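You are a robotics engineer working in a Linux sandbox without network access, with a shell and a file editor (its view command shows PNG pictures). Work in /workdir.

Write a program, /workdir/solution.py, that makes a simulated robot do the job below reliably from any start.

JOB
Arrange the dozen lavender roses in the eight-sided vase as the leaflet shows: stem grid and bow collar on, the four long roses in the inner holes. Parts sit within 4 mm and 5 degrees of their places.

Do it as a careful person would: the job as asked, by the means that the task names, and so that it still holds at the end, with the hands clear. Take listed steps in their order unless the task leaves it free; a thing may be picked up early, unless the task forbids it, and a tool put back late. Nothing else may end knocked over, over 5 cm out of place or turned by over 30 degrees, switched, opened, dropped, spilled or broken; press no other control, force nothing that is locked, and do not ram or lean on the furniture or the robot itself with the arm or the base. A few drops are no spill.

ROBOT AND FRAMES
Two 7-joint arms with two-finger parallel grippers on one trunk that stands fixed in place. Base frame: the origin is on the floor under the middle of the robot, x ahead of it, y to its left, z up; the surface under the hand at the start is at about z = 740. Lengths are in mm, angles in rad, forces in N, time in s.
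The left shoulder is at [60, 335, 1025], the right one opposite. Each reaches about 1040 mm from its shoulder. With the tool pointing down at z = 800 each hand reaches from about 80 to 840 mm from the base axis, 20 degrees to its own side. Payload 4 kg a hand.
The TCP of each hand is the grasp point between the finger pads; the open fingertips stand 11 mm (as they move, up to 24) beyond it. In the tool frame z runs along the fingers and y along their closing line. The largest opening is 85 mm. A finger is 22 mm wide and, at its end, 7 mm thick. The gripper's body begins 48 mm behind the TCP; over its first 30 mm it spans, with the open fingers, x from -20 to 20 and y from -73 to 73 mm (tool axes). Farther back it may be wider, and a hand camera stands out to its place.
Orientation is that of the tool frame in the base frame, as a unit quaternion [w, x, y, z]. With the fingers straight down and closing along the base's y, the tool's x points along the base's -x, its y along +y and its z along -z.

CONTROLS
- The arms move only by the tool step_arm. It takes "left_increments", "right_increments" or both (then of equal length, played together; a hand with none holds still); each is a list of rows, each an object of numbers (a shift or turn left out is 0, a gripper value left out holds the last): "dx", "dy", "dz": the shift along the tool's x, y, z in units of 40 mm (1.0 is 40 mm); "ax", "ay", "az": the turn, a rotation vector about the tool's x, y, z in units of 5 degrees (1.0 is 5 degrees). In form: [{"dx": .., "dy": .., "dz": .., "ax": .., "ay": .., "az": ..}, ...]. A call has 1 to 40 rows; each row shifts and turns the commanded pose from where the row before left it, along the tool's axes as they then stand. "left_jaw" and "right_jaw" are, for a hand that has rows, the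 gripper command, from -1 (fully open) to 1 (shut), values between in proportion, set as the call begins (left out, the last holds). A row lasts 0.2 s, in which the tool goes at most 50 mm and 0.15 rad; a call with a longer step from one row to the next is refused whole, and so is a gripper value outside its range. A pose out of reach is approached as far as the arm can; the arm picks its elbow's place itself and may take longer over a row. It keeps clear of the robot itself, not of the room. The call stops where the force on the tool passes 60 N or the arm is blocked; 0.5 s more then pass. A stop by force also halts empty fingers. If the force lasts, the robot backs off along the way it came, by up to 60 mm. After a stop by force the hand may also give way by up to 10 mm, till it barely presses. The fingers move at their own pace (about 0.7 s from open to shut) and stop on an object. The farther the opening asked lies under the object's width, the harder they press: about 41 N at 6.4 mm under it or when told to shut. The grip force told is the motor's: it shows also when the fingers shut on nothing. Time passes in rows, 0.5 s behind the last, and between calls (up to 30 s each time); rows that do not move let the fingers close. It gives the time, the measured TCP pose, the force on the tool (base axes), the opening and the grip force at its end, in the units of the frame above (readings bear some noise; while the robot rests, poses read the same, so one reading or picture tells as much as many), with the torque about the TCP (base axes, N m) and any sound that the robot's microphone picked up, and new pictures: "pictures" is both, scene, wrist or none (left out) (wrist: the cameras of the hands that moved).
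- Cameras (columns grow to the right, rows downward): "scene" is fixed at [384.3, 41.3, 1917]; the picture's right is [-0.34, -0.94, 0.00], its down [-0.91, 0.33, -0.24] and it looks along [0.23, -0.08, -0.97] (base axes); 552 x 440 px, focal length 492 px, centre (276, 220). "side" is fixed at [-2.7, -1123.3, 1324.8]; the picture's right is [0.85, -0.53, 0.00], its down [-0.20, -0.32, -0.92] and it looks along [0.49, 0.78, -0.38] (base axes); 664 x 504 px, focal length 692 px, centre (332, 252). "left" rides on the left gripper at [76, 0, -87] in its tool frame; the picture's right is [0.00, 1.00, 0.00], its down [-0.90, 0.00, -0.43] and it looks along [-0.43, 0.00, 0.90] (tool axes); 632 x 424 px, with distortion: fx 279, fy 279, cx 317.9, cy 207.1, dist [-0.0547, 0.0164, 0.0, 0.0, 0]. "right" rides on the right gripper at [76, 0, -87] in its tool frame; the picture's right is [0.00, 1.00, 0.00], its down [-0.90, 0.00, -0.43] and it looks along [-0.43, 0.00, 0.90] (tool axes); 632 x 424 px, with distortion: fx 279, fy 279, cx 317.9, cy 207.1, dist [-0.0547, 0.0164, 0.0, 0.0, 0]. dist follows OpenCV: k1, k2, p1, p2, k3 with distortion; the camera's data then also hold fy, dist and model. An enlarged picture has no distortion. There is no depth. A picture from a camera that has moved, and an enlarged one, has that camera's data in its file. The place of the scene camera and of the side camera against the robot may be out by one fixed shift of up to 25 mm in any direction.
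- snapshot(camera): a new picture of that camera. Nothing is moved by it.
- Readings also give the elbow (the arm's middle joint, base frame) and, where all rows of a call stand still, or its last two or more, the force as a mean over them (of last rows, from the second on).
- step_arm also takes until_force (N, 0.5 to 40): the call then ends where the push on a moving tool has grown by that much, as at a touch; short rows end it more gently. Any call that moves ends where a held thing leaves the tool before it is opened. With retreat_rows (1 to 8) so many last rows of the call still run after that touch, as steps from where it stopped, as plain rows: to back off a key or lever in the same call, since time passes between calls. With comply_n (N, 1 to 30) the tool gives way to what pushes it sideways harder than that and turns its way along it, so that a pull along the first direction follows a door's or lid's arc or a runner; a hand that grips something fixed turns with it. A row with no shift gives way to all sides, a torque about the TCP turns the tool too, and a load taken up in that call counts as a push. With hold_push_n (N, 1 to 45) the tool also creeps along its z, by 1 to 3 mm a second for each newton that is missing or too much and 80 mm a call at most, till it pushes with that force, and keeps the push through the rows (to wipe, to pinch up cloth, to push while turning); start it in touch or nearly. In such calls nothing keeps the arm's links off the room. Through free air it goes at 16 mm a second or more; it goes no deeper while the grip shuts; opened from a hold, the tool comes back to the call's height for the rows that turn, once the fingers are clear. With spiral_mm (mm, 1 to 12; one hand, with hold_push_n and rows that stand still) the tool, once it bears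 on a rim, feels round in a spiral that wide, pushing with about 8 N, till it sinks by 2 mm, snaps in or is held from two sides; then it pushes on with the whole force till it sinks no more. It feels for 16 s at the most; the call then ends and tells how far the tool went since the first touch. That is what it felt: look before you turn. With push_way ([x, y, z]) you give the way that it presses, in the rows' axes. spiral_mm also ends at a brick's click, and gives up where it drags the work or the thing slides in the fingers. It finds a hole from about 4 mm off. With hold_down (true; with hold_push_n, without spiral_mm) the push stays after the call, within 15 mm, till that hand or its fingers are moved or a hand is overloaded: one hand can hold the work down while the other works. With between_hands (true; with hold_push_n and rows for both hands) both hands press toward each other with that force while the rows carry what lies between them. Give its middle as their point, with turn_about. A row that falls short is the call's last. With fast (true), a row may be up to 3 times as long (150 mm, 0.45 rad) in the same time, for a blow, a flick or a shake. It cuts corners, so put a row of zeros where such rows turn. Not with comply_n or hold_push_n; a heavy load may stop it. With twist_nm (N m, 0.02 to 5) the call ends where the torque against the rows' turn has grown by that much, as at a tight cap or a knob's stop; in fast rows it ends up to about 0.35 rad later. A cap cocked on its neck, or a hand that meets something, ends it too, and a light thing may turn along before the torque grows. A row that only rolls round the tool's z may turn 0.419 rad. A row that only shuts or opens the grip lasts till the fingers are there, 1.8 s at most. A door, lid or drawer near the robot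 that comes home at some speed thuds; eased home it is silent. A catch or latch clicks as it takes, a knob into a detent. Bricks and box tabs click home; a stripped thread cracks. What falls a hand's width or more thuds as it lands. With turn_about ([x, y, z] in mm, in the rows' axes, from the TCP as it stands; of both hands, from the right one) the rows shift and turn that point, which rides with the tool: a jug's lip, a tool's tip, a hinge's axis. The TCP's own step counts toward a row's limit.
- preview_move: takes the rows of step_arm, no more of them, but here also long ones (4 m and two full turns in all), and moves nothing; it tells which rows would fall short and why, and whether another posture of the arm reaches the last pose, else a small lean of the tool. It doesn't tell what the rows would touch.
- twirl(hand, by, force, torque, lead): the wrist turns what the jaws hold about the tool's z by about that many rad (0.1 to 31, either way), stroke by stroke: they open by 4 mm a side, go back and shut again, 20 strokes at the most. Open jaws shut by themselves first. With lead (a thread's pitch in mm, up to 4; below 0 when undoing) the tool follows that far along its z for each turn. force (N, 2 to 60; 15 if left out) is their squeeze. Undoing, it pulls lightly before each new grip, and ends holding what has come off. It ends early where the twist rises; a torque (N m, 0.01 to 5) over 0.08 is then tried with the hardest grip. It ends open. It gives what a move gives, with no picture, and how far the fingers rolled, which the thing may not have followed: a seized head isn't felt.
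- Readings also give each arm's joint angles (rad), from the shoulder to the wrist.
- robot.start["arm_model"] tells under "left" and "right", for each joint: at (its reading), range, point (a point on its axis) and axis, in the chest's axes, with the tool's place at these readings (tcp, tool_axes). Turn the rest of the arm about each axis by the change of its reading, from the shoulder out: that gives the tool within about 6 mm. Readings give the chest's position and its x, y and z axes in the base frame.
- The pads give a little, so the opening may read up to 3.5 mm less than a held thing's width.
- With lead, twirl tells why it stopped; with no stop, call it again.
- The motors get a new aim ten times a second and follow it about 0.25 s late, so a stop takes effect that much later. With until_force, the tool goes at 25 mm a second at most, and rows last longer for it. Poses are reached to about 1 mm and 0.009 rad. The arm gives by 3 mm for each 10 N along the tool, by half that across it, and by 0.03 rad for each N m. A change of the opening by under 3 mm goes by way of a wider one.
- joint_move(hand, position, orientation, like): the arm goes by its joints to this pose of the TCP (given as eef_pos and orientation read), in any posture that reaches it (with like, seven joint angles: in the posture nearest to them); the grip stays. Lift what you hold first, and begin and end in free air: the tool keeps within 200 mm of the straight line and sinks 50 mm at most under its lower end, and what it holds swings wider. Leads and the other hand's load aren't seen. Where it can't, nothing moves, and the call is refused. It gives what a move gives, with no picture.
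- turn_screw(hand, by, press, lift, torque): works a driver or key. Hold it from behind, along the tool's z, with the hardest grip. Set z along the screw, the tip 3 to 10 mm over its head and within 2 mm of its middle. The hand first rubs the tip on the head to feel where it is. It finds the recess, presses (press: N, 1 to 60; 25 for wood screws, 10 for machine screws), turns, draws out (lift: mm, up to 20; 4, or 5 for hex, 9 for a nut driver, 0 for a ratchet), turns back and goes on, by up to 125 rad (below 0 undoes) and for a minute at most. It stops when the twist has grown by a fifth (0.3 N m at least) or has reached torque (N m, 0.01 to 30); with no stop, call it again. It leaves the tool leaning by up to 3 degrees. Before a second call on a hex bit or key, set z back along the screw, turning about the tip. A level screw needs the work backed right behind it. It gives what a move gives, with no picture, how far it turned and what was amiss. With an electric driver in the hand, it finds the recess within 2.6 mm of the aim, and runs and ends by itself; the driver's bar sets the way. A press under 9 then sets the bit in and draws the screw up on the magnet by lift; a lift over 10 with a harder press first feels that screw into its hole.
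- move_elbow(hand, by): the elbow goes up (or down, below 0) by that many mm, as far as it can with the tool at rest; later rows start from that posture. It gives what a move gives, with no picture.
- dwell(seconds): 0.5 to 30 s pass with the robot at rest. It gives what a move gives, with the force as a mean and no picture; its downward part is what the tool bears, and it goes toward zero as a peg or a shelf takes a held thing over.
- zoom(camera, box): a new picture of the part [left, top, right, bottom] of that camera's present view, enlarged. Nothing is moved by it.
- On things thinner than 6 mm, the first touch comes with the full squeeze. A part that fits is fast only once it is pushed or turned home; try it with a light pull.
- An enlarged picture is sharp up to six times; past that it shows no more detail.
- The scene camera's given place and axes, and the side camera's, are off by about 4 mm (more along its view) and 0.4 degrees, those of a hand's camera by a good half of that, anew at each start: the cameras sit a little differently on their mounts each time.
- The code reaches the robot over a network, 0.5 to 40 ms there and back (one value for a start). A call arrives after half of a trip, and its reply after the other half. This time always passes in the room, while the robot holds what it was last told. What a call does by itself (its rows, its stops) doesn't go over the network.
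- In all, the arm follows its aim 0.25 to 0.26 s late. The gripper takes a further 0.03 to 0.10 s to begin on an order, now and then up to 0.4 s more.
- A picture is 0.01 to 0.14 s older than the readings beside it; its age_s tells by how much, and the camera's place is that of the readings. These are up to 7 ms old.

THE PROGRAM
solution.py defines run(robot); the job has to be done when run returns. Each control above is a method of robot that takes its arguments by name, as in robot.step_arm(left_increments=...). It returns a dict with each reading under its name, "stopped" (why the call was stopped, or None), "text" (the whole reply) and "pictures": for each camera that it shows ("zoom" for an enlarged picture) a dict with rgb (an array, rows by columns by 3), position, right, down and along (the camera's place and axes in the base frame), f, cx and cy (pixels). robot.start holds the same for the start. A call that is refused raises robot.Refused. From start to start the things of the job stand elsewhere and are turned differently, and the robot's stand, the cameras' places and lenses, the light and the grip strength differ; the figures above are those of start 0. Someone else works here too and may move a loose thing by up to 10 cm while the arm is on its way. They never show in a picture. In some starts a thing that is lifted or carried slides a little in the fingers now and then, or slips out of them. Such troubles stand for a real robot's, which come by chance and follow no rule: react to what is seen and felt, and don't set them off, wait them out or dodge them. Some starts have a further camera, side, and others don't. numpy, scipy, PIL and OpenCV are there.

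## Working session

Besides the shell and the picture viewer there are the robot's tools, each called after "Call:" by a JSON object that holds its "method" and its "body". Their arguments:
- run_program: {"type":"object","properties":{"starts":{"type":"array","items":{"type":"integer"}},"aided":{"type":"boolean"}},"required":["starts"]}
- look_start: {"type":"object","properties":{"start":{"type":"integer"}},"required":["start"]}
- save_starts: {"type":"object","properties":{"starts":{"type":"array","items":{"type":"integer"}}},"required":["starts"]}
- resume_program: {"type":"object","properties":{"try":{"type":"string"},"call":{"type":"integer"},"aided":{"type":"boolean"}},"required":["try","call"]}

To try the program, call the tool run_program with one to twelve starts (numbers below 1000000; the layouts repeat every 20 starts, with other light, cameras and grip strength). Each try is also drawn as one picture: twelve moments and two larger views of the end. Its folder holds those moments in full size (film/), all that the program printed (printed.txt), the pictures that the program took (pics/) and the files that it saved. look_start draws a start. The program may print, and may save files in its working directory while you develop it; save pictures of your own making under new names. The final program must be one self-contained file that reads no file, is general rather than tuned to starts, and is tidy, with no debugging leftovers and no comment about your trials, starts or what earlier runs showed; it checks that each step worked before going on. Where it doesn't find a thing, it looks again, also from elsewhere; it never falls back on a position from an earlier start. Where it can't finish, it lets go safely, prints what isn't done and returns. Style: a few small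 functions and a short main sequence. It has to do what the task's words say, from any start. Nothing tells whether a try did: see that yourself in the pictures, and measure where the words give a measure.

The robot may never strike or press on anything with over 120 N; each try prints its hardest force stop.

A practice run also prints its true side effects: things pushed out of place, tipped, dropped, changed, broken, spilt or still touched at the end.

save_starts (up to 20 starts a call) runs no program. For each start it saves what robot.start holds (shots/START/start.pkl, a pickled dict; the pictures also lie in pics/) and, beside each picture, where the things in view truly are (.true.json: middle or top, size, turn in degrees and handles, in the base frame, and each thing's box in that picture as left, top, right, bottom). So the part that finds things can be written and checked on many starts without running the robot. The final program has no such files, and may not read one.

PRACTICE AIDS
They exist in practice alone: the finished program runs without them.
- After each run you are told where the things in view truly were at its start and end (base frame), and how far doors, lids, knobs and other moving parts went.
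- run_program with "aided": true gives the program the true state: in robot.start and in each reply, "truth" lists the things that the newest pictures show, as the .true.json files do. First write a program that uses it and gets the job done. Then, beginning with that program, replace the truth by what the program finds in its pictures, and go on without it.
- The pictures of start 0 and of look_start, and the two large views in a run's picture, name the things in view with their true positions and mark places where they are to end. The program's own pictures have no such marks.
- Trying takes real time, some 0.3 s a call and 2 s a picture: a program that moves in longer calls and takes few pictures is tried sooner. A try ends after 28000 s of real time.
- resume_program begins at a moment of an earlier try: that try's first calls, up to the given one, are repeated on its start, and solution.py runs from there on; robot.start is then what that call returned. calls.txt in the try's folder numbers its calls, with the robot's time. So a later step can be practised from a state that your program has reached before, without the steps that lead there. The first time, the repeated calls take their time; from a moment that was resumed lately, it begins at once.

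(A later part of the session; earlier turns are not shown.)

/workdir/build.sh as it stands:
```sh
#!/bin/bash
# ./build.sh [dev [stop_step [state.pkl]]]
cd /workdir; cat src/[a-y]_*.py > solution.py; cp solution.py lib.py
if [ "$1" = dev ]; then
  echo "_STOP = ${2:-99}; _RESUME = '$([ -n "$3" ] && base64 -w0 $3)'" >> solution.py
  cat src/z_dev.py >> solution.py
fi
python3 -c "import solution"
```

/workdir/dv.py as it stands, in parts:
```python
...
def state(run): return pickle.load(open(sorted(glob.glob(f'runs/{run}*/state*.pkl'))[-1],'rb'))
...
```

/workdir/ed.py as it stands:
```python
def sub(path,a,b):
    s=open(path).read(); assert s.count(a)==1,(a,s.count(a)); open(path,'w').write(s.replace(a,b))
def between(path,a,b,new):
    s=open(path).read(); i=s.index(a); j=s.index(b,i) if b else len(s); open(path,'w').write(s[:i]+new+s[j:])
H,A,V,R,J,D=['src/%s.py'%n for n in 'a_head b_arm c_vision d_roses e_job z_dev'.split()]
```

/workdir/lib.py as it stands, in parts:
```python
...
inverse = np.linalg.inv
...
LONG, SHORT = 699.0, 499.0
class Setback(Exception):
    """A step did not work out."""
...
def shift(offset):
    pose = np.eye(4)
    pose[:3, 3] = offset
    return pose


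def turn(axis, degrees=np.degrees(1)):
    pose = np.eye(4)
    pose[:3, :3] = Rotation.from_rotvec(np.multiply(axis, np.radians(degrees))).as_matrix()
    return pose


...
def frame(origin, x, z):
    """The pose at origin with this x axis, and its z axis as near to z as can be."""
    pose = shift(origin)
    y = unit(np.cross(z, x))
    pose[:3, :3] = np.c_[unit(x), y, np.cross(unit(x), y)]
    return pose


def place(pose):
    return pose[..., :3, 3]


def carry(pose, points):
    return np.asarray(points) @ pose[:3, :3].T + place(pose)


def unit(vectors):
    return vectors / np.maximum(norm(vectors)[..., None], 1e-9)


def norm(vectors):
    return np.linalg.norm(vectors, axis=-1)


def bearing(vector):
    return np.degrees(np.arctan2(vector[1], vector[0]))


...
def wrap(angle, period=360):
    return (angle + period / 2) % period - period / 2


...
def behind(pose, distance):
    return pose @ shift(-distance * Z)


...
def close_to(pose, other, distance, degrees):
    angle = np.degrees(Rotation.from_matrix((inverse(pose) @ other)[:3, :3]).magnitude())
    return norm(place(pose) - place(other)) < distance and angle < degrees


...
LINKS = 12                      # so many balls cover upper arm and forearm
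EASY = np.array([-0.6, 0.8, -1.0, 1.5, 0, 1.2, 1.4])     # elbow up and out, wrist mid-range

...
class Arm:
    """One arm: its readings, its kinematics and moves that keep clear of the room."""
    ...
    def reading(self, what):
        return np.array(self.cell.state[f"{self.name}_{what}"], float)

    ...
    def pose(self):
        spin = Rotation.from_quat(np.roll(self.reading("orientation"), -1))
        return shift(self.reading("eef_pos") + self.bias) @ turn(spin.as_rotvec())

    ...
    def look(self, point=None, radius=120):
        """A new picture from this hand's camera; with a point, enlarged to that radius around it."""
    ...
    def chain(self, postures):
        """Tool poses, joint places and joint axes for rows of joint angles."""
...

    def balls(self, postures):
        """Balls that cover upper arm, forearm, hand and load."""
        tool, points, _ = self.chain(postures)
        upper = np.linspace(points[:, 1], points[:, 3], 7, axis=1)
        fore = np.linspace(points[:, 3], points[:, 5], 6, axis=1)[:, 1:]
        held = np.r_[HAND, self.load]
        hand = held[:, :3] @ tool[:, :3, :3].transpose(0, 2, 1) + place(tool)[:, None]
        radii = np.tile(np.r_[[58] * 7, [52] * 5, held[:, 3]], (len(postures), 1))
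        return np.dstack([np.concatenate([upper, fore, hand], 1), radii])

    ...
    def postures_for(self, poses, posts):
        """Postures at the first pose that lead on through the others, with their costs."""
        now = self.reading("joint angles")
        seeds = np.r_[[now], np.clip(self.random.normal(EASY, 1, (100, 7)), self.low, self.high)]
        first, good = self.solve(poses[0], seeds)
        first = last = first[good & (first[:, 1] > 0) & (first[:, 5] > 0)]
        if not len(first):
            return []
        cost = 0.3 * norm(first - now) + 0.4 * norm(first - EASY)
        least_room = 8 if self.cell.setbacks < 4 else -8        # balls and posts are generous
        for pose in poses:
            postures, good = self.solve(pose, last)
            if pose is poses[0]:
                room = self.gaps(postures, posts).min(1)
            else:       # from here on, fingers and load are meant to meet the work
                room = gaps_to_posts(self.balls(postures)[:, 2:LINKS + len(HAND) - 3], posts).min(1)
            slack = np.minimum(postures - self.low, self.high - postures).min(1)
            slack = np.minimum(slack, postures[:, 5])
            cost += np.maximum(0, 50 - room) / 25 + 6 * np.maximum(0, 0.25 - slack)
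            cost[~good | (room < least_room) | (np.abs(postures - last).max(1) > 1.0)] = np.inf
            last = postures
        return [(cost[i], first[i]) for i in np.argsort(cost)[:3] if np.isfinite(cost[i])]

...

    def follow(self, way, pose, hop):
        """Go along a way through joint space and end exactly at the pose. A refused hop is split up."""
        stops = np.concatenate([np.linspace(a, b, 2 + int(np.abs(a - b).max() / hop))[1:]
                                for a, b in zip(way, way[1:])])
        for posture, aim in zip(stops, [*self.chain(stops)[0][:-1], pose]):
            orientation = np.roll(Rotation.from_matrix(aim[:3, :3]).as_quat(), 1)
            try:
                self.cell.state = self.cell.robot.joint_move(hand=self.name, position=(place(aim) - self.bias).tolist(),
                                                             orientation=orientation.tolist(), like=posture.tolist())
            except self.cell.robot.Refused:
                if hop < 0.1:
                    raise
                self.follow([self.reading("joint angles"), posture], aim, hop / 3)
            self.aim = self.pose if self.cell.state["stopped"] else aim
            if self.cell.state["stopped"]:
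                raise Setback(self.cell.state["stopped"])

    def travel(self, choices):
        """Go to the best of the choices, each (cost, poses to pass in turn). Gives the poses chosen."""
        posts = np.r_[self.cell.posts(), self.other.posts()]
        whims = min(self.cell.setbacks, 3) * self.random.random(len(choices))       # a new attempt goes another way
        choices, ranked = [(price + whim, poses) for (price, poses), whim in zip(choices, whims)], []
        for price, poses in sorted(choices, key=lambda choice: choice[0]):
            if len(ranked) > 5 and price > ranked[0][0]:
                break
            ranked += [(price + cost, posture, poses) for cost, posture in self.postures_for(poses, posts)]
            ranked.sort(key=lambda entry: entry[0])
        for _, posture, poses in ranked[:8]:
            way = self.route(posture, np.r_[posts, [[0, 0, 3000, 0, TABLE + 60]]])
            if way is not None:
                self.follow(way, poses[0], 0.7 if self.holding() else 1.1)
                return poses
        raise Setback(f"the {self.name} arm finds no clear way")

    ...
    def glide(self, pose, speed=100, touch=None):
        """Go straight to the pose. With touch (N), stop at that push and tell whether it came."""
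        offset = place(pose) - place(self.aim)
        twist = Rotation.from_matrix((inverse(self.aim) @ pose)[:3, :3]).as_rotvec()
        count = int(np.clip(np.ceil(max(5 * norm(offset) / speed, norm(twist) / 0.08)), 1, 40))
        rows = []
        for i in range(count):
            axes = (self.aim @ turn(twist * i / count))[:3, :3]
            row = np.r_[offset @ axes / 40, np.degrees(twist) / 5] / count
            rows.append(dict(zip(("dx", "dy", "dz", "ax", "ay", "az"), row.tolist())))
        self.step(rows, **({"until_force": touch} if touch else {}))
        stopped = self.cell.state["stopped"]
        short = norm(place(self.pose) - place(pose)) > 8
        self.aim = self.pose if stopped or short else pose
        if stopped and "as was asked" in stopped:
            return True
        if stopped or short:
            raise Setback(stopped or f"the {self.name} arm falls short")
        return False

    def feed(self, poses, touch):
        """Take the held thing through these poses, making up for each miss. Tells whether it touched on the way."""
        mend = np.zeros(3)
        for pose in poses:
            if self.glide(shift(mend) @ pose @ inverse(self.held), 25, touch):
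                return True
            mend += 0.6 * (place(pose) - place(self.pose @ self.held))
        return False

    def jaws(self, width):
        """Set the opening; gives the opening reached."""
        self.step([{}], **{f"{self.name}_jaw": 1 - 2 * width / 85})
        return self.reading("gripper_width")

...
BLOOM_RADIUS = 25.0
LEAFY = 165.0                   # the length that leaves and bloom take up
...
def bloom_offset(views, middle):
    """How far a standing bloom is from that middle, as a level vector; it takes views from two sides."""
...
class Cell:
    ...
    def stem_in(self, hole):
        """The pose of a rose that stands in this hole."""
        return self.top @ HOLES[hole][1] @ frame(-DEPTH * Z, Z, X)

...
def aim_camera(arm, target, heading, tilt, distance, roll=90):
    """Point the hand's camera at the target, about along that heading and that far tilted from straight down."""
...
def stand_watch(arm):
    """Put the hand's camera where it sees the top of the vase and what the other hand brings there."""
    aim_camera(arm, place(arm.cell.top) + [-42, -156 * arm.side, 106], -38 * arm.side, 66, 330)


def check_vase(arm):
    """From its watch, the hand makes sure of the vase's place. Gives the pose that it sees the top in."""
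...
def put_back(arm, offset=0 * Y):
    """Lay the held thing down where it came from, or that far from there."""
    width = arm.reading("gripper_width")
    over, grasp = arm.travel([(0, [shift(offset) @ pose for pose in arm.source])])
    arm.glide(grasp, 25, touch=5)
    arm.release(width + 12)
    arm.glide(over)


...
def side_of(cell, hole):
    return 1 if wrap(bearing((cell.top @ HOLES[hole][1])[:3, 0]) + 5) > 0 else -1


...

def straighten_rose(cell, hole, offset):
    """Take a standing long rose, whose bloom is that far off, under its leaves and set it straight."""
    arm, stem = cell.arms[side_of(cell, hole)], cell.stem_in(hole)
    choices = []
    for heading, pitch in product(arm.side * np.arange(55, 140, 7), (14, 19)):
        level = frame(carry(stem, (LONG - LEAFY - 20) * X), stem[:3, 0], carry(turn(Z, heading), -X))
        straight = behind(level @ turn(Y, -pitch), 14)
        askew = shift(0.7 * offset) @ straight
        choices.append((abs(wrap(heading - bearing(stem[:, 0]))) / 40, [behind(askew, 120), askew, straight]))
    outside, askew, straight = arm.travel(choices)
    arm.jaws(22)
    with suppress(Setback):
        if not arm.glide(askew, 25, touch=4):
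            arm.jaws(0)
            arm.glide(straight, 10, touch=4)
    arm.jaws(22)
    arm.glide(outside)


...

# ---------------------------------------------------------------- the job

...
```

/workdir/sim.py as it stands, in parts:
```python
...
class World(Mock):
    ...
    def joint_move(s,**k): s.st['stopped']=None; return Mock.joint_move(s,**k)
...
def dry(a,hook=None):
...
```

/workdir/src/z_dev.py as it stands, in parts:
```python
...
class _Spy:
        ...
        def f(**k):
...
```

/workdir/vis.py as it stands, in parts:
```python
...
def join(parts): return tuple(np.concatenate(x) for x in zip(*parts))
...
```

```bash
cd /workdir && cat sim.py mock.py t24.py t20.py t18.py dev_end.py log.sh brief.sh; nproc
```

```text
"""kinematic dry run with fake vision: python3 sim.py first last [seed]"""
import os; os.environ['OMP_NUM_THREADS']=os.environ['OPENBLAS_NUM_THREADS']='1'
import sys,json,time,traceback,numpy as np,lib,cv2
cv2.setNumThreads(1)
from lib import *
from mock import Mock
np.set_printoptions(precision=2,suppress=True,linewidth=200)
def truth(n): return json.load(open(f'shots/{n}/pics/000_scene.true.json'))['things']
class World(Mock):
    def __init__(s,n,seed):
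        Mock.__init__(s,n); T=truth(n); r=np.random.default_rng([seed,n]); s.cell=None
        v=[t for t in T if 'vase' in t['name']][0]; s.v=np.r_[v['centre'][:2],0.]
        s.P={'vase':shift(s.v+940*Z)@turn(Z,v['yaw']),'stem grid':shift(s.v+[-158,0,782])@turn(Z,-68),'bow collar':shift(s.v+[180,0,770.4])@turn(Z,90)}
        s.R=[Rose(SHORT,shift(s.v+[-232,y*k,743.5])@turn(Y,-2.5)) for y in(118,178,238,328) for k in(1,-1)]+[Rose(LONG,shift(s.v+[496,y*k,743.5])@turn(Z,180)@turn(Y,-1.8)) for y in(283,372) for k in(1,-1)]
        if seed:
            for k,sg in(('stem grid',-1),('bow collar',1)): s.P[k]=shift([sg*r.uniform(0,50),r.uniform(-45,45),0])@s.P[k]@turn(Z,r.normal(0,8))
            s.P['vase']=shift(np.r_[r.uniform(-25,25,2)*[1.4,2],0])@s.P['vase']@turn(Z,r.uniform(-22,22)*.2)
            for R in s.R:
                if r.random()<.3: R.pose=shift(np.r_[r.uniform(-90,90),r.uniform(-25,25),0])@R.pose
        s.hold={'left':None,'right':None}
    def step_arm(s,**k):
        st=Mock.step_arm(s,**k); st['stopped']=None
        for h in s.hold:
            if h+'_jaw' in k:
                arm=s.cell.arms[1 if h=='left' else -1]; w=(1-k[h+'_jaw'])*42.5; p=place(arm.pose)
                if w<1 and not s.hold[h]:
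                    c=[(norm(p-place(s.P['stem grid'])-27*Z),'stem grid',17),(abs(norm(p-place(s.P['bow collar']))-73),'bow collar',14.3)]+[(norm(carry(inverse(R.pose),p)[1:])-20,i,6.2) for i,R in enumerate(s.R)]
                    d,o,ww=min(c,key=lambda e:e[0])
                    if d<10: w=ww; s.hold[h]=(o,inverse(arm.pose)@s.get(o))
                elif s.hold[h]: s.sync(); s.hold[h]=None
                st[h+'_gripper_width']=w
            if h+'_increments' in k and 'until_force' in k and s.hold[h] and isinstance(s.hold[h][0],int):
                s.sync()
                if place(s.R[s.hold[h][0]].pose)[2]<762: st['stopped']='as was asked'
        return st
    def joint_move(s,**k): s.st['stopped']=None; return Mock.joint_move(s,**k)
    def get(s,o): return s.P[o] if isinstance(o,str) else s.R[o].pose
    def sync(s):
        s.cell.state=s.st
        for h,e in s.hold.items():
            if e:
                p=s.cell.arms[1 if h=='left' else -1].pose@e[1]
                if isinstance(e[0],str): s.P[e[0]]=p
                else: s.R[e[0]].pose=p
    def part(s,part):
        s.sync(); n='stem grid' if part is MOUTHS else part.name; p=s.P[n].copy()
        if n!='vase' and p[2,3]>900 and not any(e and e[0]==n for e in s.hold.values()): p[2,3]=946 if n=='stem grid' else 948.5; s.P[n]=p
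        return p
class FV:
    def __init__(s,pose): s.pose=s.given=pose
def dry(a,hook=None):
    n,seed=a; W=World(n,seed); lib.match_part=match_part; c=W.cell=lib.Cell(W); log=[]
    lib.Arm.look=lambda self,*a,**k: FV(self.pose@CAMERA)
    lib.match_part=lambda v,part,near,span:(.7,W.part(part))
    lib.see_part=lambda v,part,rough,*a:(W.part(part) if part is COLLAR else nearest_turn(W.part(part),part.period,X,bearing(rough[:,0])),.9*(norm(place(rough)-place(W.part(part)))<70))
    lib.fit_part=lambda v,part,rough,*a:lib.see_part(v,part,rough)
    lib.fit_mount=lambda v,g:(np.eye(4),g[0],0)
    lib.find_roses=lambda v,m:[R for R in W.R if abs(R.pose[2,0])<.3]
    lib.trace_stem=lambda v,plane,*a:plane
    lib.bloom_offset=lambda v,m:np.array([8.,5,0])*(c.setbacks==0)
    lib.stem_shows=lambda *a:True; lib.print=lambda t:t.startswith('Not') and log.append(t)
    S=lib.straighten_rose
    def straighten(*a):
        try: S(*a)
        except Setback as e: log.append(f'straighten{a[1]} {e}'); raise
    lib.straighten_rose=straighten
    if hook: hook(W,c)
    t0=time.process_time()
    P=lib.persist; I=[0]
    def persist(step,c,*a):
        def g(c,*a):
            try: return step(c,*a)
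            except Setback as e:
                log.append(f"{I[0]}:{str(e)[4:30]}@"+'>'.join(f.name for f in traceback.extract_tb(e.__traceback__)[-3:-1])); raise
        P(g,c,*a); I[0]+=1
    lib.persist=persist; lib.Cell=lambda r:c
    try: lib.run(W)
    except Setback: log.append('GAVE UP')
    return f"{n}/{seed} {W.v[:2]} t={W.st['time']} cpu={time.process_time()-t0:.0f} "+' | '.join(f'{e} x{log.count(e)}' for e in dict.fromkeys(log))
if __name__=='__main__':
    from multiprocessing import Pool
    with Pool(maxtasksperchild=1) as p:
        for r in p.imap(dry,[(int(n),int(s)) for s in sys.argv[2].split(',') for n in sys.argv[1].split(',')]): print(r,flush=True)
import pickle,numpy as np
from kin import *
class Mock:
    class Refused(Exception): pass
    def __init__(s,n):
        s.start=pickle.load(open(f'shots/{n}/start.pkl','rb'));s.start['truth']=[]
        s.K={h:Kin(s.start,h) for h in('left','right')};s.st=dict(s.start)
    def set(s,h,q):
        p,R,_,_=s.K[h].fk(q);s.st=dict(s.st)
        s.st[h+'_eef_pos']=p[0];s.st[h+'_orientation']=Rot.from_matrix(R[0]).as_quat(scalar_first=True);s.st[h+'_joint angles']=q[0]
    def joint_move(s,hand,position,orientation,like):
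        q=np.array([like])
        s.st['time']=round(s.st['time']+np.abs(q[0]-s.st[hand+'_joint angles']).max()*3+.6,1);s.set(hand,q);return s.st
    def step_arm(s,**k):
        for h in s.K:
            for r in k.get(h+'_increments',[]):
                q=np.array(s.st[h+'_joint angles']);p,R,_,_=s.K[h].fk(q)
                v=np.array([r.get(a,0) for a in('dx','dy','dz','ax','ay','az')])
                P=np.eye(4);P[:3,3]=p[0]+R[0]@v[:3]*40;P[:3,:3]=R[0]@Rot.from_rotvec(np.radians(v[3:]*5)).as_matrix();q,ok=s.cell.arms[1 if h=='left' else -1].solve(P,q[None]);s.set(h,q);s.st['time']=round(s.st['time']+.2,1)
        return s.st
    def snapshot(s,**k): return s.st
    zoom=snapshot
from t20 import *
import pickle
def go(a):
    H=[]
    def hook(W,c):
        J=W.joint_move
        def jm(**k):
            arm=c.arms[1 if k['hand']=='left' else -1]; q=np.array(k['like'])
            st=[f.name for f in traceback.extract_stack()]; i=st.index('travel'); who=st[i-1] if st[i-1]!='aim_camera' else 'cam:'+st[i-2]
            H.append((who,sw(arm,q)[0],q[1],q[2])); return J(**k)
        W.joint_move=jm
    return dry(a,hook),H
from multiprocessing import Pool
H=[]
with Pool(maxtasksperchild=1) as p:
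    for r,h in p.imap(go,[(1,0),(4,0),(5,0),(12,1)]): print(r); H+=h
for w in dict.fromkeys(h[0] for h in H):
    S=np.array([h[1:] for h in H if h[0]==w]); print(w.ljust(20),len(S),'swivel',np.percentile(S[:,0],[50,90,100]).round(),'q2',np.percentile(S[:,1],[50,90,100]),'risky',((S[:,0]>75)&(S[:,1]>.65)).sum(),((S[:,0]>75)&(S[:,1]>1.05)|(S[:,0]>100)).sum())
from t19 import *
def sw(a,q):
    T,P,_=a.chain(q[None]); s,e,w=P[0,1],P[0,3],P[0,5]; n=unit(w-s); u=unit(Z-n*n[2]); v=np.cross(u,n)*a.side
    return np.degrees(np.arctan2((e-s)@v,(e-s)@u)),e,w
def feats(a,q):
    s,e,w=sw(a,q); return [(s,e[2]),(q[1],q[2]),(e[1]*a.side,e[0])]
L=[((-60,120),(1000,1500)),((-.5,1.8),(-3,.5)),((250,800),(-300,500))]
if __name__=='__main__':
  im=np.full((800,1200,3),255,np.uint8)
  px=lambda r,j,p:(int(400*j+400*(p[0]-L[j][0][0])/np.ptp(L[j][0])),int(400*r+400-400*(p[1]-L[j][1][0])/np.ptp(L[j][1])))
  for d,k,h,v in rows:
    a=c.arms[1 if h=='left' else -1]; r=int(h!='left'); F=feats(a,v[7:14])
    for j in range(3):
        if k=='REF': cv2.circle(im,px(r,j,F[j]),3,(0,0,255),1); continue
        G=feats(a,v[21:28])
        if np.abs(v[7:14]-v[21:28]).max()>0.13: cv2.line(im,px(r,j,F[j]),px(r,j,G[j]),(0,170,255),1); cv2.circle(im,px(r,j,G[j]),2,(0,0,0),-1)
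        else: cv2.circle(im,px(r,j,F[j]),2,(0,170,0),-1)
  im[400]=0; im[:,[400,800]]=0; cv2.imwrite('/tmp/m.png',im)
from t17 import *
def go(a):
    n,dyaw=a
    W,c=setup(n); c.top=c.top@turn(Z,dyaw); log=[]
    lib.Arm.look=lambda self,*a,**k: FV(self.pose@CAMERA)
    lib.check_vase=lambda arm:c.top
    lib.bloom_offset=lambda v,m:(log.append('%.0f/%.0f'%(bearing(v[0].pose[:,2]),bearing(v[1].pose[:,2]))) if not log else 0, unit((m-place(c.top))*[1,1,0])*10)[1]
    S=lib.straighten_rose
    def st(c,h,o):
        t=W.st['time']
        try: S(c,h,o); a=c.arms[side_of(c,h)]; log.append(f"h{h} b{bearing(c.stem_in(h)[:,0]):.0f} via {bearing(-a.pose[:,2]):.0f} p{lean(a.pose)-90:.0f} t{W.st['time']-t:.0f}")
        except Setback as e: log.append(f'h{h} FAIL {e}')
    lib.straighten_rose=st
    c.planted=set()
    for a in c.arms.values(): park(a)
    c.planted=set(range(12))
    try: lib.dress_roses(c)
    except Setback as e: log.append(str(e))
    return n,dyaw,' | '.join(log)
from multiprocessing import Pool
with Pool(maxtasksperchild=1) as p:
    for r in p.imap(go,[(n,0) for n in (0,1,3,4,5,8,11,12)]+[(5,15),(5,-25)]): print(*r,flush=True)
"""deviation of every part's middle from its place, in the vase's frame"""
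import sys,re,glob,numpy as np
def things(d):
    t=[l for l in open(d+'/printed.txt') if l.startswith('END')]
    return [(n.strip(),*map(float,v)) for n,*v in re.findall(r'(eight|stem |bow c|long |short)\((-?\d+),(-?\d+),(-?\d+) y(-?\d+) t(\d+)',t[0])] if t else []
def mk(v,g,c,L,S): return [('eight',*v[:2],840,v[2],0),('stem',*g[:2],938,g[2],0),('bow c',*c[:2],933,c[2],0)]+[('long',*p,1109,0,0) for p in zip(L[::2],L[1::2])]+[('short',*p,1007,0,0) for p in zip(S[::2],S[1::2])]
def report(name,T):
    one=lambda n:[t for t in T if t[0]==n][0]
    v,g,c=one('eight'),one('stem'),one('bow c'); yaw=-67.5 if v[4] in(-67,-68) else v[4]; out={}
    rel=lambda t,a:complex(t[1]-v[1],t[2]-v[2])*np.exp(-1j*np.radians(yaw+a))
    for t in T:
        if t[0] in('long','short') and t[3]>900:
            L=t[0]=='long'; per,off,r=(90,45,33.8) if L else (45,22.5,57.9)
            z=rel(t,90+off); k=round(np.degrees(np.angle(z))/per); out[k%4 if L else 4+k%8]=abs(z*np.exp(-1j*np.radians(k*per))-r)
    print(name.ljust(12),'grid %.1f %+.1fdeg  collar %.1f %+.1fdeg '%(abs(rel(g,0)),g[4]-yaw,abs(rel(c,0)+6.5j),c[4]-yaw),'long',*['%.1f'%out[k] for k in sorted(out) if k<4],' short',*['%.1f'%out[k] for k in sorted(out) if k>3])
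if __name__=='__main__':
    for d in sorted(glob.glob('runs/%s*'%(sys.argv+['0'])[1])):
        T=things(d)
        if sum(t[3]>1000 for t in T)>3 and T[0][0]=='eight': report(d[5:],T)
#!/bin/bash
grep -h -v -e '^$' -e '^\.\.\.' -e '^  *\(File\|~\)' -e 'vase 350' /workdir/runs/$1/printed.txt | cut -c1-${2:-200}
#!/bin/bash
# brief.sh NNN : setbacks, stops and sounds of each start of a run
for d in /workdir/runs/$1*; do echo "## $(basename $d)"; awk '/^=====/{s=$4} /!!!!!|JAM|WIDTH|STOP|heard|REFUSED|GAVE|Error|askew|ot done/{print "["s"] "$0} /^mounts/{print "   "$(NF-3),$(NF-2),$(NF-1),$NF}' $d/printed.txt | cut -c1-150 | uniq -c; tail -1 $d/calls.txt; done
2
```

```bash
cd /workdir && cat exp4.py t26.py t25.py t27.py; ls runs runs/031*
```

```text
def probe(cell):
    arm = cell.arms[-1]
    pick_rose(arm, SHORT)
    holes = [h for h in range(4, 12) if side_of(cell, h) < 0]
    holes.sort(key=lambda h: -(cell.top @ HOLES[h][1])[0, 0])
    def dw():
        cell.state = cell.robot.dwell(seconds=3); R = arm.pose[:3, :3]
        return np.r_[arm.reading("wrist_force") @ R, arm.reading("ft_torque") @ R * 100]
    for hole, off in [(holes[0], (0, 0)), (holes[0], (0, 2)), (holes[0], (0, -2)), (holes[0], (2, 0)), (holes[0], (-2, 0)), (holes[1], (0, 0))]:
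        length, mouth = HOLES[hole][0], arm.cell.top @ HOLES[hole][1]
        def stem(height, out):
            return frame(carry(mouth, height * Z), mouth[:3, 2], out)
        choices = []
        for heading in arm.side * np.arange(55, 140, 7):
            out = carry(turn(Z, heading), X)
            poses = [stem(height, out) @ inverse(arm.held) for height in np.linspace(HOVER, -DEPTH, 5)]
            choices.append((abs(wrap(heading - bearing(mouth[:3, 0]))) / 40, [shift(ASIDE * out) @ poses[0]] + poses))
        outside, hover = arm.travel(choices)[:2]
        out = unit(place(outside) - place(hover))
        measure_rose(arm, length)
        arm.glide(stem(HOVER, out) @ inverse(arm.held))
        S = lambda h: stem(h, out) @ shift([0, *off])
        print('PROBE', hole, off)
        arm.feed([S(20), S(6)], 4.5)
        arm.other.look(place(mouth), 30)
        base = dw()
        for h in (-10, -25, -40, -60, -90, -130, -170, -200):
            t = _glide(arm, S(h) @ inverse(arm.held), 25, 6)
            tip = inverse(stem(0, out)) @ arm.pose @ arm.held
            print('   P', h, t, 'tip', place(tip), 'grip', carry(tip, [305, 0, 0]), 'FT', dw() - base)
            if t: break
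        arm.glide(stem(HOVER, out) @ inverse(arm.held), 50)
        arm.glide(shift(ASIDE * out) @ arm.aim)
    measure_rose(arm, length)
STEPS[2:] = [probe]
from t20 import *
a=c.arms[-1]; O=[]
for i,(d,k,h,v) in enumerate(rows):
    if h=='right':
        s=sw(a,v[7:14])[0]; hop=np.abs(v[:7]-v[7:14]).max()
        if s>70 and v[8]>.7: O.append((hop,9 if k=='REF' else np.abs(v[7:14]-v[21:28]).max(),i))
O=np.array(O)
for lo,hi in ((0,.1),(.1,.15),(.15,.25),(.25,.4),(.4,.6),(.6,9)):
    m=(O[:,0]>=lo)&(O[:,0]<hi); e=O[m,1]; print(lo,hi,m.sum(),'ok',(e<.13).sum(),'mild',((e>=.13)&(e<.6)).sum(),'wild',((e>=.6)&(e<9)).sum(),'ref',(e==9).sum())
for hop,e,i in O:
    if 3<e<9:
        for j in (int(i)-1,int(i)):
            d,k,h,v=rows[j]; print(j,k,v[:7],v[7:14],v[21:28])
from t20 import *
import collections
a=c.arms[-1]; G=collections.defaultdict(list)
for d,k,h,v in rows:
    if h=='right' and k=='HOP' and v[8]>.75:
        G[tuple((place(a.chain(v[None,7:14])[0])[0]/4).round())].append((d[5:],v))
for key,L in G.items():
    if len(L)>5:
        print(np.array(key)*4)
        print('   ',*sorted('%s:%.2f>%.2f(from %.2f)'%(d,v[8],v[22],v[1]) for d,v in L))
import re,glob,sys
for d in sorted(sum([glob.glob(f'runs/{r}*') for r in sys.argv[1:]],[])):
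    cur={};F=None;o=[];step=0;lastF=''
    for l in open(d+'/printed.txt'):
        if l.startswith('====='): step=int(l.split()[3])
        m=re.search(r'glide touch (\w+).*F \[(.*?)\]',l)
        if m: lastF=m[1][0]+m[2].split()[2]
        if 'DEV' in l:
            new=eval(l[l.index('{'):l.rindex('}')+1]); new.pop('g',None)
            if '_jaw' in l and lastF:
                ch=[(abs(v[0]-cur[h][0]),h) for h,v in new.items() if h in cur]
                if ch and (step<7 or step==15): h=max(ch)[1]; o.append(f"{'i' if step<7 else 'd'}{h} {cur[h][0]:.0f},{cur[h][1]:.0f}>{new[h][0]:.0f},{new[h][1]:.0f} {lastF}")
            cur.update(new)
        if 'straighten_rose' in l: lastF=''
    print(d[5:],' | '.join(o),'END',cur)
runs:
002_start0
003_start5
004_start5
005_start5
006_start5
007_start5
008_start5
009_start5
010_start5
011_start5
012_start5
013_start5
014_start5
015_start5
016_start5
017_start5
018_start0
018_start1
019_start0
019_start1
020_start1
021_start0
021_start1
022_start1
023_start1
024_start1
025_start0
025_start12
025_start3
026_start3
027_start4
028_start23
028_start44
028_start71
029_start10
029_start11
029_start3
029_start8
029_start9
030_start2
030_start21
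030_start3
030_start4
031_start13
031_start2
031_start5
031_start7

runs/031_start13:
calls.txt
film
film.png
pics
printed.txt
solution.py

runs/031_start2:
calls.txt
film
film.png
pics
printed.txt
solution.py

runs/031_start5:
calls.txt
film
film.png
pics
printed.txt
solution.py

runs/031_start7:
calls.txt
film
film.png
pics
printed.txt
solution.py
```

```bash
cd /workdir && rm -rf bak031 && cp -r src bak031 && cat > /tmp/e.py <<'EOF'
import sys; sys.path.insert(0,'/workdir')
from ed import *
sub(A,'''    def balls(self, postures):''','''    def swivel(self, postures):
        """How far the elbow is swung from straight up, about the line from shoulder to wrist."""
        shoulder, elbow, wrist = np.moveaxis(self.chain(postures)[1][:, 1::2], 1, 0)
        level, swung = (unit(np.cross(wrist - shoulder, way)) for way in (Z, elbow - shoulder))
        return np.degrees(np.arccos(np.clip((level * swung).sum(1), -1, 1)))

    def balls(self, postures):''')
sub(A,'''        cost = 0.3 * norm(first - now) + 0.4 * norm(first - EASY)
''','''        cost = 0.3 * norm(first - now) + 0.4 * norm(first - EASY) + np.maximum(0, self.swivel(first) - 55) / 30
''')
between(A,'    def follow(','    def travel(','''    def swing(self, posture, pose):
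        """Go by the joints; tells whether that could be done. Asked for a low elbow, they may turn the arm over."""
        if self.swivel(posture[None])[0] > 60:
            return False
        orientation = np.roll(Rotation.from_matrix(pose[:3, :3]).as_quat(), 1)
        try:
            self.cell.state = self.cell.robot.joint_move(hand=self.name, position=(place(pose) - self.bias).tolist(),
                                                         orientation=orientation.tolist(), like=posture.tolist())
        except self.cell.robot.Refused:
            return False
        self.arrive(pose)
        return True

    def follow(self, way, pose, hop):
        """Go along a way through joint space and end exactly at the pose: in long swings, or else in short glides."""
        stops = np.concatenate([np.linspace(a, b, 2 + int(np.abs(a - b).max() / hop))[1:]
                                for a, b in zip(way, way[1:])])
        for last, posture, aim in zip([way[0], *stops], stops, [*self.chain(stops)[0][:-1], pose]):
            if hop == SHORT_HOP:
                self.glide(aim, 200)
            elif not self.swing(posture, aim):
                self.follow([last, posture], aim, SHORT_HOP)

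''')
between(A,'''        stopped = self.cell.state["stopped"]
        short =''','    def feed(','''        return self.arrive(pose)

    def arrive(self, pose):
        """Check that the last move got to the pose, or else ended at a touch; tells whether it did the latter."""
        stopped, short = self.cell.state["stopped"], not close_to(self.pose, pose, 8, 3)
        self.aim = self.pose if stopped or short else pose
        if stopped and "as was asked" in stopped:
            return True
        if stopped or short:
            raise Setback(stopped or f"the {self.name} arm falls short")
        return False

''')
sub(A,'''EASY = np''','''SHORT_HOP = 0.25                # while no joint turns by more, the tool goes nearly straight
EASY = np''')
sub(J,'''    over, grasp = arm.travel([(0, [shift(offset) @ pose for pose in arm.source])])
    arm.glide(grasp, 25, touch=5)
''','''    over, grasp = (shift(offset) @ pose for pose in arm.source)
    if not close_to(arm.aim, arm.source[0], 10, 5):
        arm.travel([(0, [over, grasp])])
    arm.glide(over)
    arm.glide(grasp, 25, touch=5)
''')
between(J,'def straighten_rose','# ---------------------------------------------------------------- the job','''def askew_blooms(cell):
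    """See from two sides which long roses lean from their places: the bloom's offset for each such hole."""
    stand_watch(cell.arms[-1])
    cell.top = check_vase(cell.arms[-1])
    blooms = [carry(cell.stem_in(hole), (LONG - BLOOM_RADIUS) * X) for hole in range(4)]
    views = []
    for arm in cell.arms.values():
        aim_camera(arm, np.mean(blooms, 0), -55 * arm.side, 50, 290, roll=-90)
        views.append(arm.look(np.mean(blooms, 0), 100))
    offsets = [bloom_offset(views, bloom) for bloom in blooms]
    return {hole: offset for hole, offset in enumerate(offsets) if norm(offset) > 9}


def straighten_rose(cell, hole, offset):
    """Take a leaning long rose under its leaves, set it straight and press its end down, so that it stays."""
    arm, stem = cell.arms[side_of(cell, hole)], cell.stem_in(hole)
    choices = []
    for heading, pitch in product(arm.side * np.arange(55, 140, 7), (14, 19)):
        level = frame(carry(stem, (LONG - LEAFY - 20) * X), stem[:3, 0], carry(turn(Z, heading), -X))
        askew, straight = (shift(share * offset) @ behind(level @ turn(Y, -pitch), 14) for share in (0.7, -0.25))
        choices.append((abs(wrap(heading - bearing(stem[:, 0]))) / 40, [behind(askew, 120), askew, straight]))
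    outside, askew, straight = arm.travel(choices)
    arm.jaws(22)
    with suppress(Setback):
        if not arm.glide(askew, 25, touch=4):
            arm.jaws(0)
            arm.glide(straight, 10, touch=4)
            arm.glide(shift(-8 * stem[:3, 0]) @ arm.aim, 10, touch=3)
    arm.jaws(22)
    arm.glide(outside)


def dress_roses(cell):
    """The long roses have play in their holes and are jostled by the short ones: set them straight."""
    for rounds_left in (3, 2, 1, 0):
        askew = askew_blooms(cell)
        if not askew or not rounds_left:
            break
        for hole, offset in askew.items():
            with suppress(Setback):
                straighten_rose(cell, hole, offset)
    if askew:
        print(f"Not done: {len(askew)} of the long roses will not stand quite straight.")


''')
EOF
python3 /tmp/e.py && ./build.sh && cat > t24.py <<'EOF'
from sim import *
def go(a):
    H=[]
    def hook(W,c):
        S=lib.Arm.swing
        def swing(arm,q,pose):
            st=[f.name for f in traceback.extract_stack()]; i=st.index('travel'); who=st[i-1] if st[i-1]!='aim_camera' else 'cam:'+st[i-2]
            H.append((who,arm.swivel(q[None])[0],q[1],np.abs(q-arm.reading('joint angles')).max())); return S(arm,q,pose)
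        lib.Arm.swing=swing
    return dry(a,hook),H
from multiprocessing import Pool
H=[]
with Pool(maxtasksperchild=1) as p:
    for r,h in p.imap(go,[(1,0),(4,0),(5,0),(12,1),(0,0),(8,2)]): print(r); H+=h
for w in dict.fromkeys(h[0] for h in H):
    S=np.array([h[1:] for h in H if h[0]==w]); print(w.ljust(20),len(S),'swivel',np.percentile(S[:,0],[50,90,100]).round(),'q2',np.percentile(S[:,1],[50,90,100]),'>60:',(S[:,0]>60).sum(),'hop',np.percentile(S[S[:,0]<=60,2],[50,90,100]))
EOF
time python3 t24.py
```

```text
1/0 [441. 143.] t=884.9 cpu=103 6:right arm falls short@insert_rose>glide x1 | Not done: 4 of the long roses will not stand quite straight. x1
4/0 [550.  90.] t=893.2 cpu=96 7:right arm falls short@insert_rose>glide x1 | Not done: 4 of the long roses will not stand quite straight. x1
5/0 [450.  40.] t=867.5 cpu=104 Not done: 4 of the long roses will not stand quite straight. x1
12/1 [450. -10.] t=822.6 cpu=86 1:left arm finds no clear wa@fit_grid>set_down x1 | 15:right arm falls short@follow>glide x1
0/0 [550. -10.] t=876.7 cpu=96 Not done: 4 of the long roses will not stand quite straight. x1
8/2 [450.  90.] t=891.8 cpu=95 7:right arm falls short@insert_rose>glide x1 | 11:left arm falls short@follow>glide x1 | Not done: 4 of the long roses will not stand quite straight. x1
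park                 64 swivel [12. 36. 54.] q2 [0.29 0.42 0.66] >60: 0 hop [0.98 1.06 1.08]
cam:measure_part     98 swivel [30. 43. 49.] q2 [0.51 0.94 1.16] >60: 0 hop [0.62 0.88 1.05]
cam:calibrate        124 swivel [32. 51. 76.] q2 [0.65 0.82 1.14] >60: 3 hop [0.7  0.97 1.09]
pick_part            23 swivel [27. 36. 37.] q2 [0.94 1.14 1.22] >60: 0 hop [0.75 0.94 1.1 ]
cam:set_down         20 swivel [ 8. 40. 55.] q2 [0.28 0.47 0.62] >60: 0 hop [0.76 1.07 1.07]
set_down             74 swivel [26. 46. 80.] q2 [0.64 0.97 1.23] >60: 3 hop [0.56 0.68 0.7 ]
cam:seek_rose        121 swivel [ 29.  43. 162.] q2 [0.57 0.89 1.2 ] >60: 9 hop [0.77 1.01 1.09]
cam:stand_watch      166 swivel [ 29.  59. 105.] q2 [0.37 0.74 1.34] >60: 17 hop [0.61 1.01 1.36]
seek_rose            144 swivel [18. 45. 71.] q2 [0.7  0.9  1.15] >60: 1 hop [0.75 0.83 1.08]
insert_rose          259 swivel [ 46.  59. 147.] q2 [0.77 0.99 1.54] >60: 19 hop [0.54 0.66 0.79]
cam:askew_blooms     96 swivel [51. 65. 92.] q2 [0.43 0.62 1.01] >60: 17 hop [0.69 0.99 1.75]
straighten_rose      92 swivel [55. 70. 73.] q2 [0.64 0.84 0.93] >60: 23 hop [0.74 0.98 1.05]
real	5m3.621s
user	9m41.529s
sys	0m0.716s
```

```bash
cd /workdir && sed -i 's/lib.bloom_offset=lambda v,m:np.array(\[8.,5,0\])\*(c.setbacks==0)/B=[0]\n    def bo(v,m): B[0]+=1; return unit((m-place(c.top))*[1,1,0])*11*(B[0]<5)\n    lib.bloom_offset=bo/' sim.py && cat > t28.py <<'EOF'
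from sim import *
def go(a):
    H=[]
    def hook(W,c):
        S=lib.Arm.swing; AR=lib.Arm.arrive; L=[]
        def swing(arm,q,pose):
            L.append(f"   swing {arm.name} {arm.reading('joint angles')} -> {q} sw {arm.swivel(q[None])[0]:.0f}"); return S(arm,q,pose)
        def arrive(arm,pose):
            q=arm.reading('joint angles'); L.append(f"      at {q} sw {arm.swivel(q[None])[0]:.0f} {place(pose)}")
            try: return AR(arm,pose)
            except Setback:
                H.extend(L[-14:]+[f"SHORT {place(arm.pose)-place(pose)} {np.degrees(Rotation.from_matrix((inverse(pose)@arm.pose)[:3,:3]).magnitude()):.1f} lim {arm.low} {arm.high}"]); raise SystemExit
        lib.Arm.swing=swing; lib.Arm.arrive=arrive
    try: r=dry(a,hook)
    except SystemExit: r=a
    return r,H
from multiprocessing import Pool
with Pool(maxtasksperchild=1) as p:
    for r,h in p.imap(go,[(1,0),(4,0),(8,2),(12,1)]): print(r); print('\n'.join(h))
EOF
time python3 t28.py
```

```text
(1, 0)
   swing right [-0.33  0.88 -1.01  1.47  0.74  1.25  2.37] -> [-0.71  0.75 -1.28  1.6   0.2   1.19  2.25] sw 48
      at [-0.71  0.75 -1.28  1.6   0.2   1.19  2.25] sw 48 [ 460.29 -175.1  1005.74]
   swing right [-0.71  0.75 -1.28  1.6   0.2   1.19  2.25] -> [-1.08  0.62 -1.54  1.74 -0.35  1.13  2.14] sw 48
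      at [-1.08  0.62 -1.54  1.74 -0.35  1.13  2.14] sw 48 [ 389.1  -123.44 1153.58]
   swing right [-1.08  0.62 -1.54  1.74 -0.35  1.13  2.14] -> [-1.46  0.5  -1.81  1.87 -0.9   1.07  2.02] sw 42
      at [-1.46  0.5  -1.81  1.87 -0.9   1.07  2.02] sw 42 [ 350.71  -82.03 1282.04]
   swing right [-1.46  0.5  -1.81  1.87 -0.9   1.07  2.02] -> [-1.83  0.37 -2.07  2.   -1.45  1.02  1.91] sw 29
      at [-1.83  0.37 -2.07  2.   -1.45  1.02  1.91] sw 29 [ 367.43  -59.97 1364.68]
      at [-1.68 -0.05 -2.01  1.86 -1.86  1.07  1.99] sw 6 [ 406.14   95.28 1364.68]
      at [-1.7  -0.08 -2.    1.9  -1.9   1.11  2.03] sw 8 [ 406.73   95.95 1349.71]
      at [-1.72 -0.11 -2.    1.93 -1.93  1.16  2.07] sw 9 [ 407.27   96.58 1335.73]
      at [-1.76 -0.17 -2.    1.99 -1.98  1.24  2.13] sw 13 [ 408.28   97.74 1309.78]
      at [-2.08 -0.68 -2.19  2.26 -2.28  1.83  2.51] sw 32 [ 415.75  106.33 1118.11]
      at [-2.76 -0.51 -2.42  2.43 -1.64  1.94  2.89] sw 20 [ 377.04  -48.92 1118.11]
SHORT [ 8.99 -0.04  3.54] 2.6 lim [-2.95 -2.1  -2.95  0.13 -2.95 -1.94 -2.95] [2.95 2.1  2.95 2.43 2.95 1.94 2.95]
(4, 0)
   swing right [ 0.3   0.76 -0.05  1.25  0.05  1.09 -0.35] -> [ 0.35  0.51  0.2   1.49 -0.37  1.14  0.33] sw 6
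      at [ 0.35  0.51  0.2   1.49 -0.37  1.14  0.33] sw 6 [ 538.72 -148.62  962.94]
   swing right [ 0.35  0.51  0.2   1.49 -0.37  1.14  0.33] -> [ 0.4   0.26  0.45  1.72 -0.79  1.19  1.02] sw 8
      at [ 0.4   0.26  0.45  1.72 -0.79  1.19  1.02] sw 8 [ 491.23 -134.82 1058.93]
   swing right [ 0.4   0.26  0.45  1.72 -0.79  1.19  1.02] -> [ 0.45  0.01  0.69  1.96 -1.21  1.24  1.7 ] sw 1
      at [ 0.45  0.01  0.69  1.96 -1.21  1.24  1.7 ] sw 1 [ 471.2  -146.66 1186.78]
   swing right [ 0.45  0.01  0.69  1.96 -1.21  1.24  1.7 ] -> [ 0.71  0.04  0.91  2.13 -1.64  1.58  2.29] sw 3
      at [ 0.71  0.04  0.91  2.13 -1.64  1.58  2.29] sw 3 [ 412.35  -75.09 1282.42]
      at [ 0.95  0.19  0.73  1.98 -1.96  1.26  2.3 ] sw 9 [ 451.06   80.16 1282.42]
      at [ 0.94  0.22  0.73  2.01 -1.98  1.29  2.34] sw 10 [ 453.12   80.14 1267.57]
      at [ 0.92  0.25  0.73  2.03 -2.    1.33  2.37] sw 11 [ 455.04   80.13 1253.7 ]
      at [ 0.9   0.31  0.72  2.06 -2.04  1.4   2.44] sw 13 [ 458.62   80.1  1227.95]
      at [ 0.72  0.83  0.6   2.15 -2.22  1.82  2.82] sw 24 [ 485.01   79.86 1037.77]
      at [ 0.27  0.79  0.58  2.32 -1.72  1.94  2.95] sw 22 [ 446.3   -75.38 1037.77]
SHORT [  2.98  -0.58 -11.28] 8.7 lim [-2.95 -2.1  -2.95  0.13 -2.95 -1.94 -2.95] [2.95 2.1  2.95 2.43 2.95 1.94 2.95]
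(8, 2)
   swing right [-0.22162542  0.52034742 -0.67181814  1.74804709 -0.16991581  0.92680145
 -0.03291113] -> [-0.75845475  0.44098478 -1.08883111  1.90417877 -0.54441225  0.91645349
  0.57720708] sw 27
      at [-0.75845475  0.44098478 -1.08883111  1.90417877 -0.54441225  0.91645349
  0.57720708] sw 27 [ 404.51075003  -87.17865581 1049.76306214]
   swing right [-0.75845475  0.44098478 -1.08883111  1.90417877 -0.54441225  0.91645349
  0.57720708] -> [-1.29528409  0.36162213 -1.50584408  2.06031045 -0.91890869  0.90610552
  1.18732529] sw 27
      at [-1.29528409  0.36162213 -1.50584408  2.06031045 -0.91890869  0.90610552
  1.18732529] sw 27 [ 382.21747382  -82.12921655 1138.61977416]
   swing right [-1.29528409  0.36162213 -1.50584408  2.06031045 -0.91890869  0.90610552
  1.18732529] -> [-1.83211342  0.28225949 -1.92285705  2.21644212 -1.29340513  0.89575755
  1.7974435 ] sw 21
      at [-1.83211342  0.28225949 -1.92285705  2.21644212 -1.29340513  0.89575755
  1.7974435 ] sw 21 [ 382.8234626   -80.39863832 1184.216015  ]
   swing right [-1.83211342  0.28225949 -1.92285705  2.21644212 -1.29340513  0.89575755
  1.7974435 ] -> [-2.46412722  0.06556479 -2.33039029  2.19170089 -1.54441327  1.57083353
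  2.28141165] sw 2
      at [-2.46412722  0.06556479 -2.33039029  2.19170089 -1.54441327  1.57083353
  2.28141165] sw 2 [ 332.01253877  -45.36391428 1282.49396594]
      at [-2.22888935 -0.07843766 -2.60570898  2.07312702 -1.90825554  1.19365244
  2.33728978] sw 5 [ 351.51163372  113.44346998 1282.49396594]
      at [-2.23826981 -0.1085835  -2.6008876   2.0997661  -1.93024465  1.23013905
  2.38332604] sw 6 [ 353.5689001   113.57812083 1267.63632399]
      at [-2.2476167  -0.13867751 -2.59718383  2.12322557 -1.94935453  1.26548059
  2.42524922] sw 7 [ 355.48907155  113.70368519 1253.7691756 ]
      at [-2.26642306 -0.199349   -2.59274931  2.16303765 -1.9813999   1.33362426
  2.50067788] sw 8 [ 359.05503292  113.93700827 1228.01592513]
      at [-2.38324467 -0.77792172 -2.61523213  2.27443472 -2.13067909  1.8301382
  2.95433   ] sw 20 [ 385.38807768  115.66045253 1037.8381102 ]
      at [-2.82133429 -0.7674588  -2.48306756  2.43073    -1.53894437  1.94204
  2.95433   ] sw 24 [ 365.88298114  -43.14491917 1037.83849321]
SHORT [  5.65905531  -1.2175744  -21.06932292] 17.0 lim [-2.95433 -2.09911 -2.95433  0.13491 -2.95433 -1.94204 -2.95433] [2.95433 2.09911 2.95433 2.43073 2.95433 1.94204 2.95433]
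12/1 [450. -10.] t=751.0 cpu=70 1:left arm finds no clear wa@fit_grid>set_down x1

real	1m56.546s
user	3m17.653s
sys	0m0.499s
```

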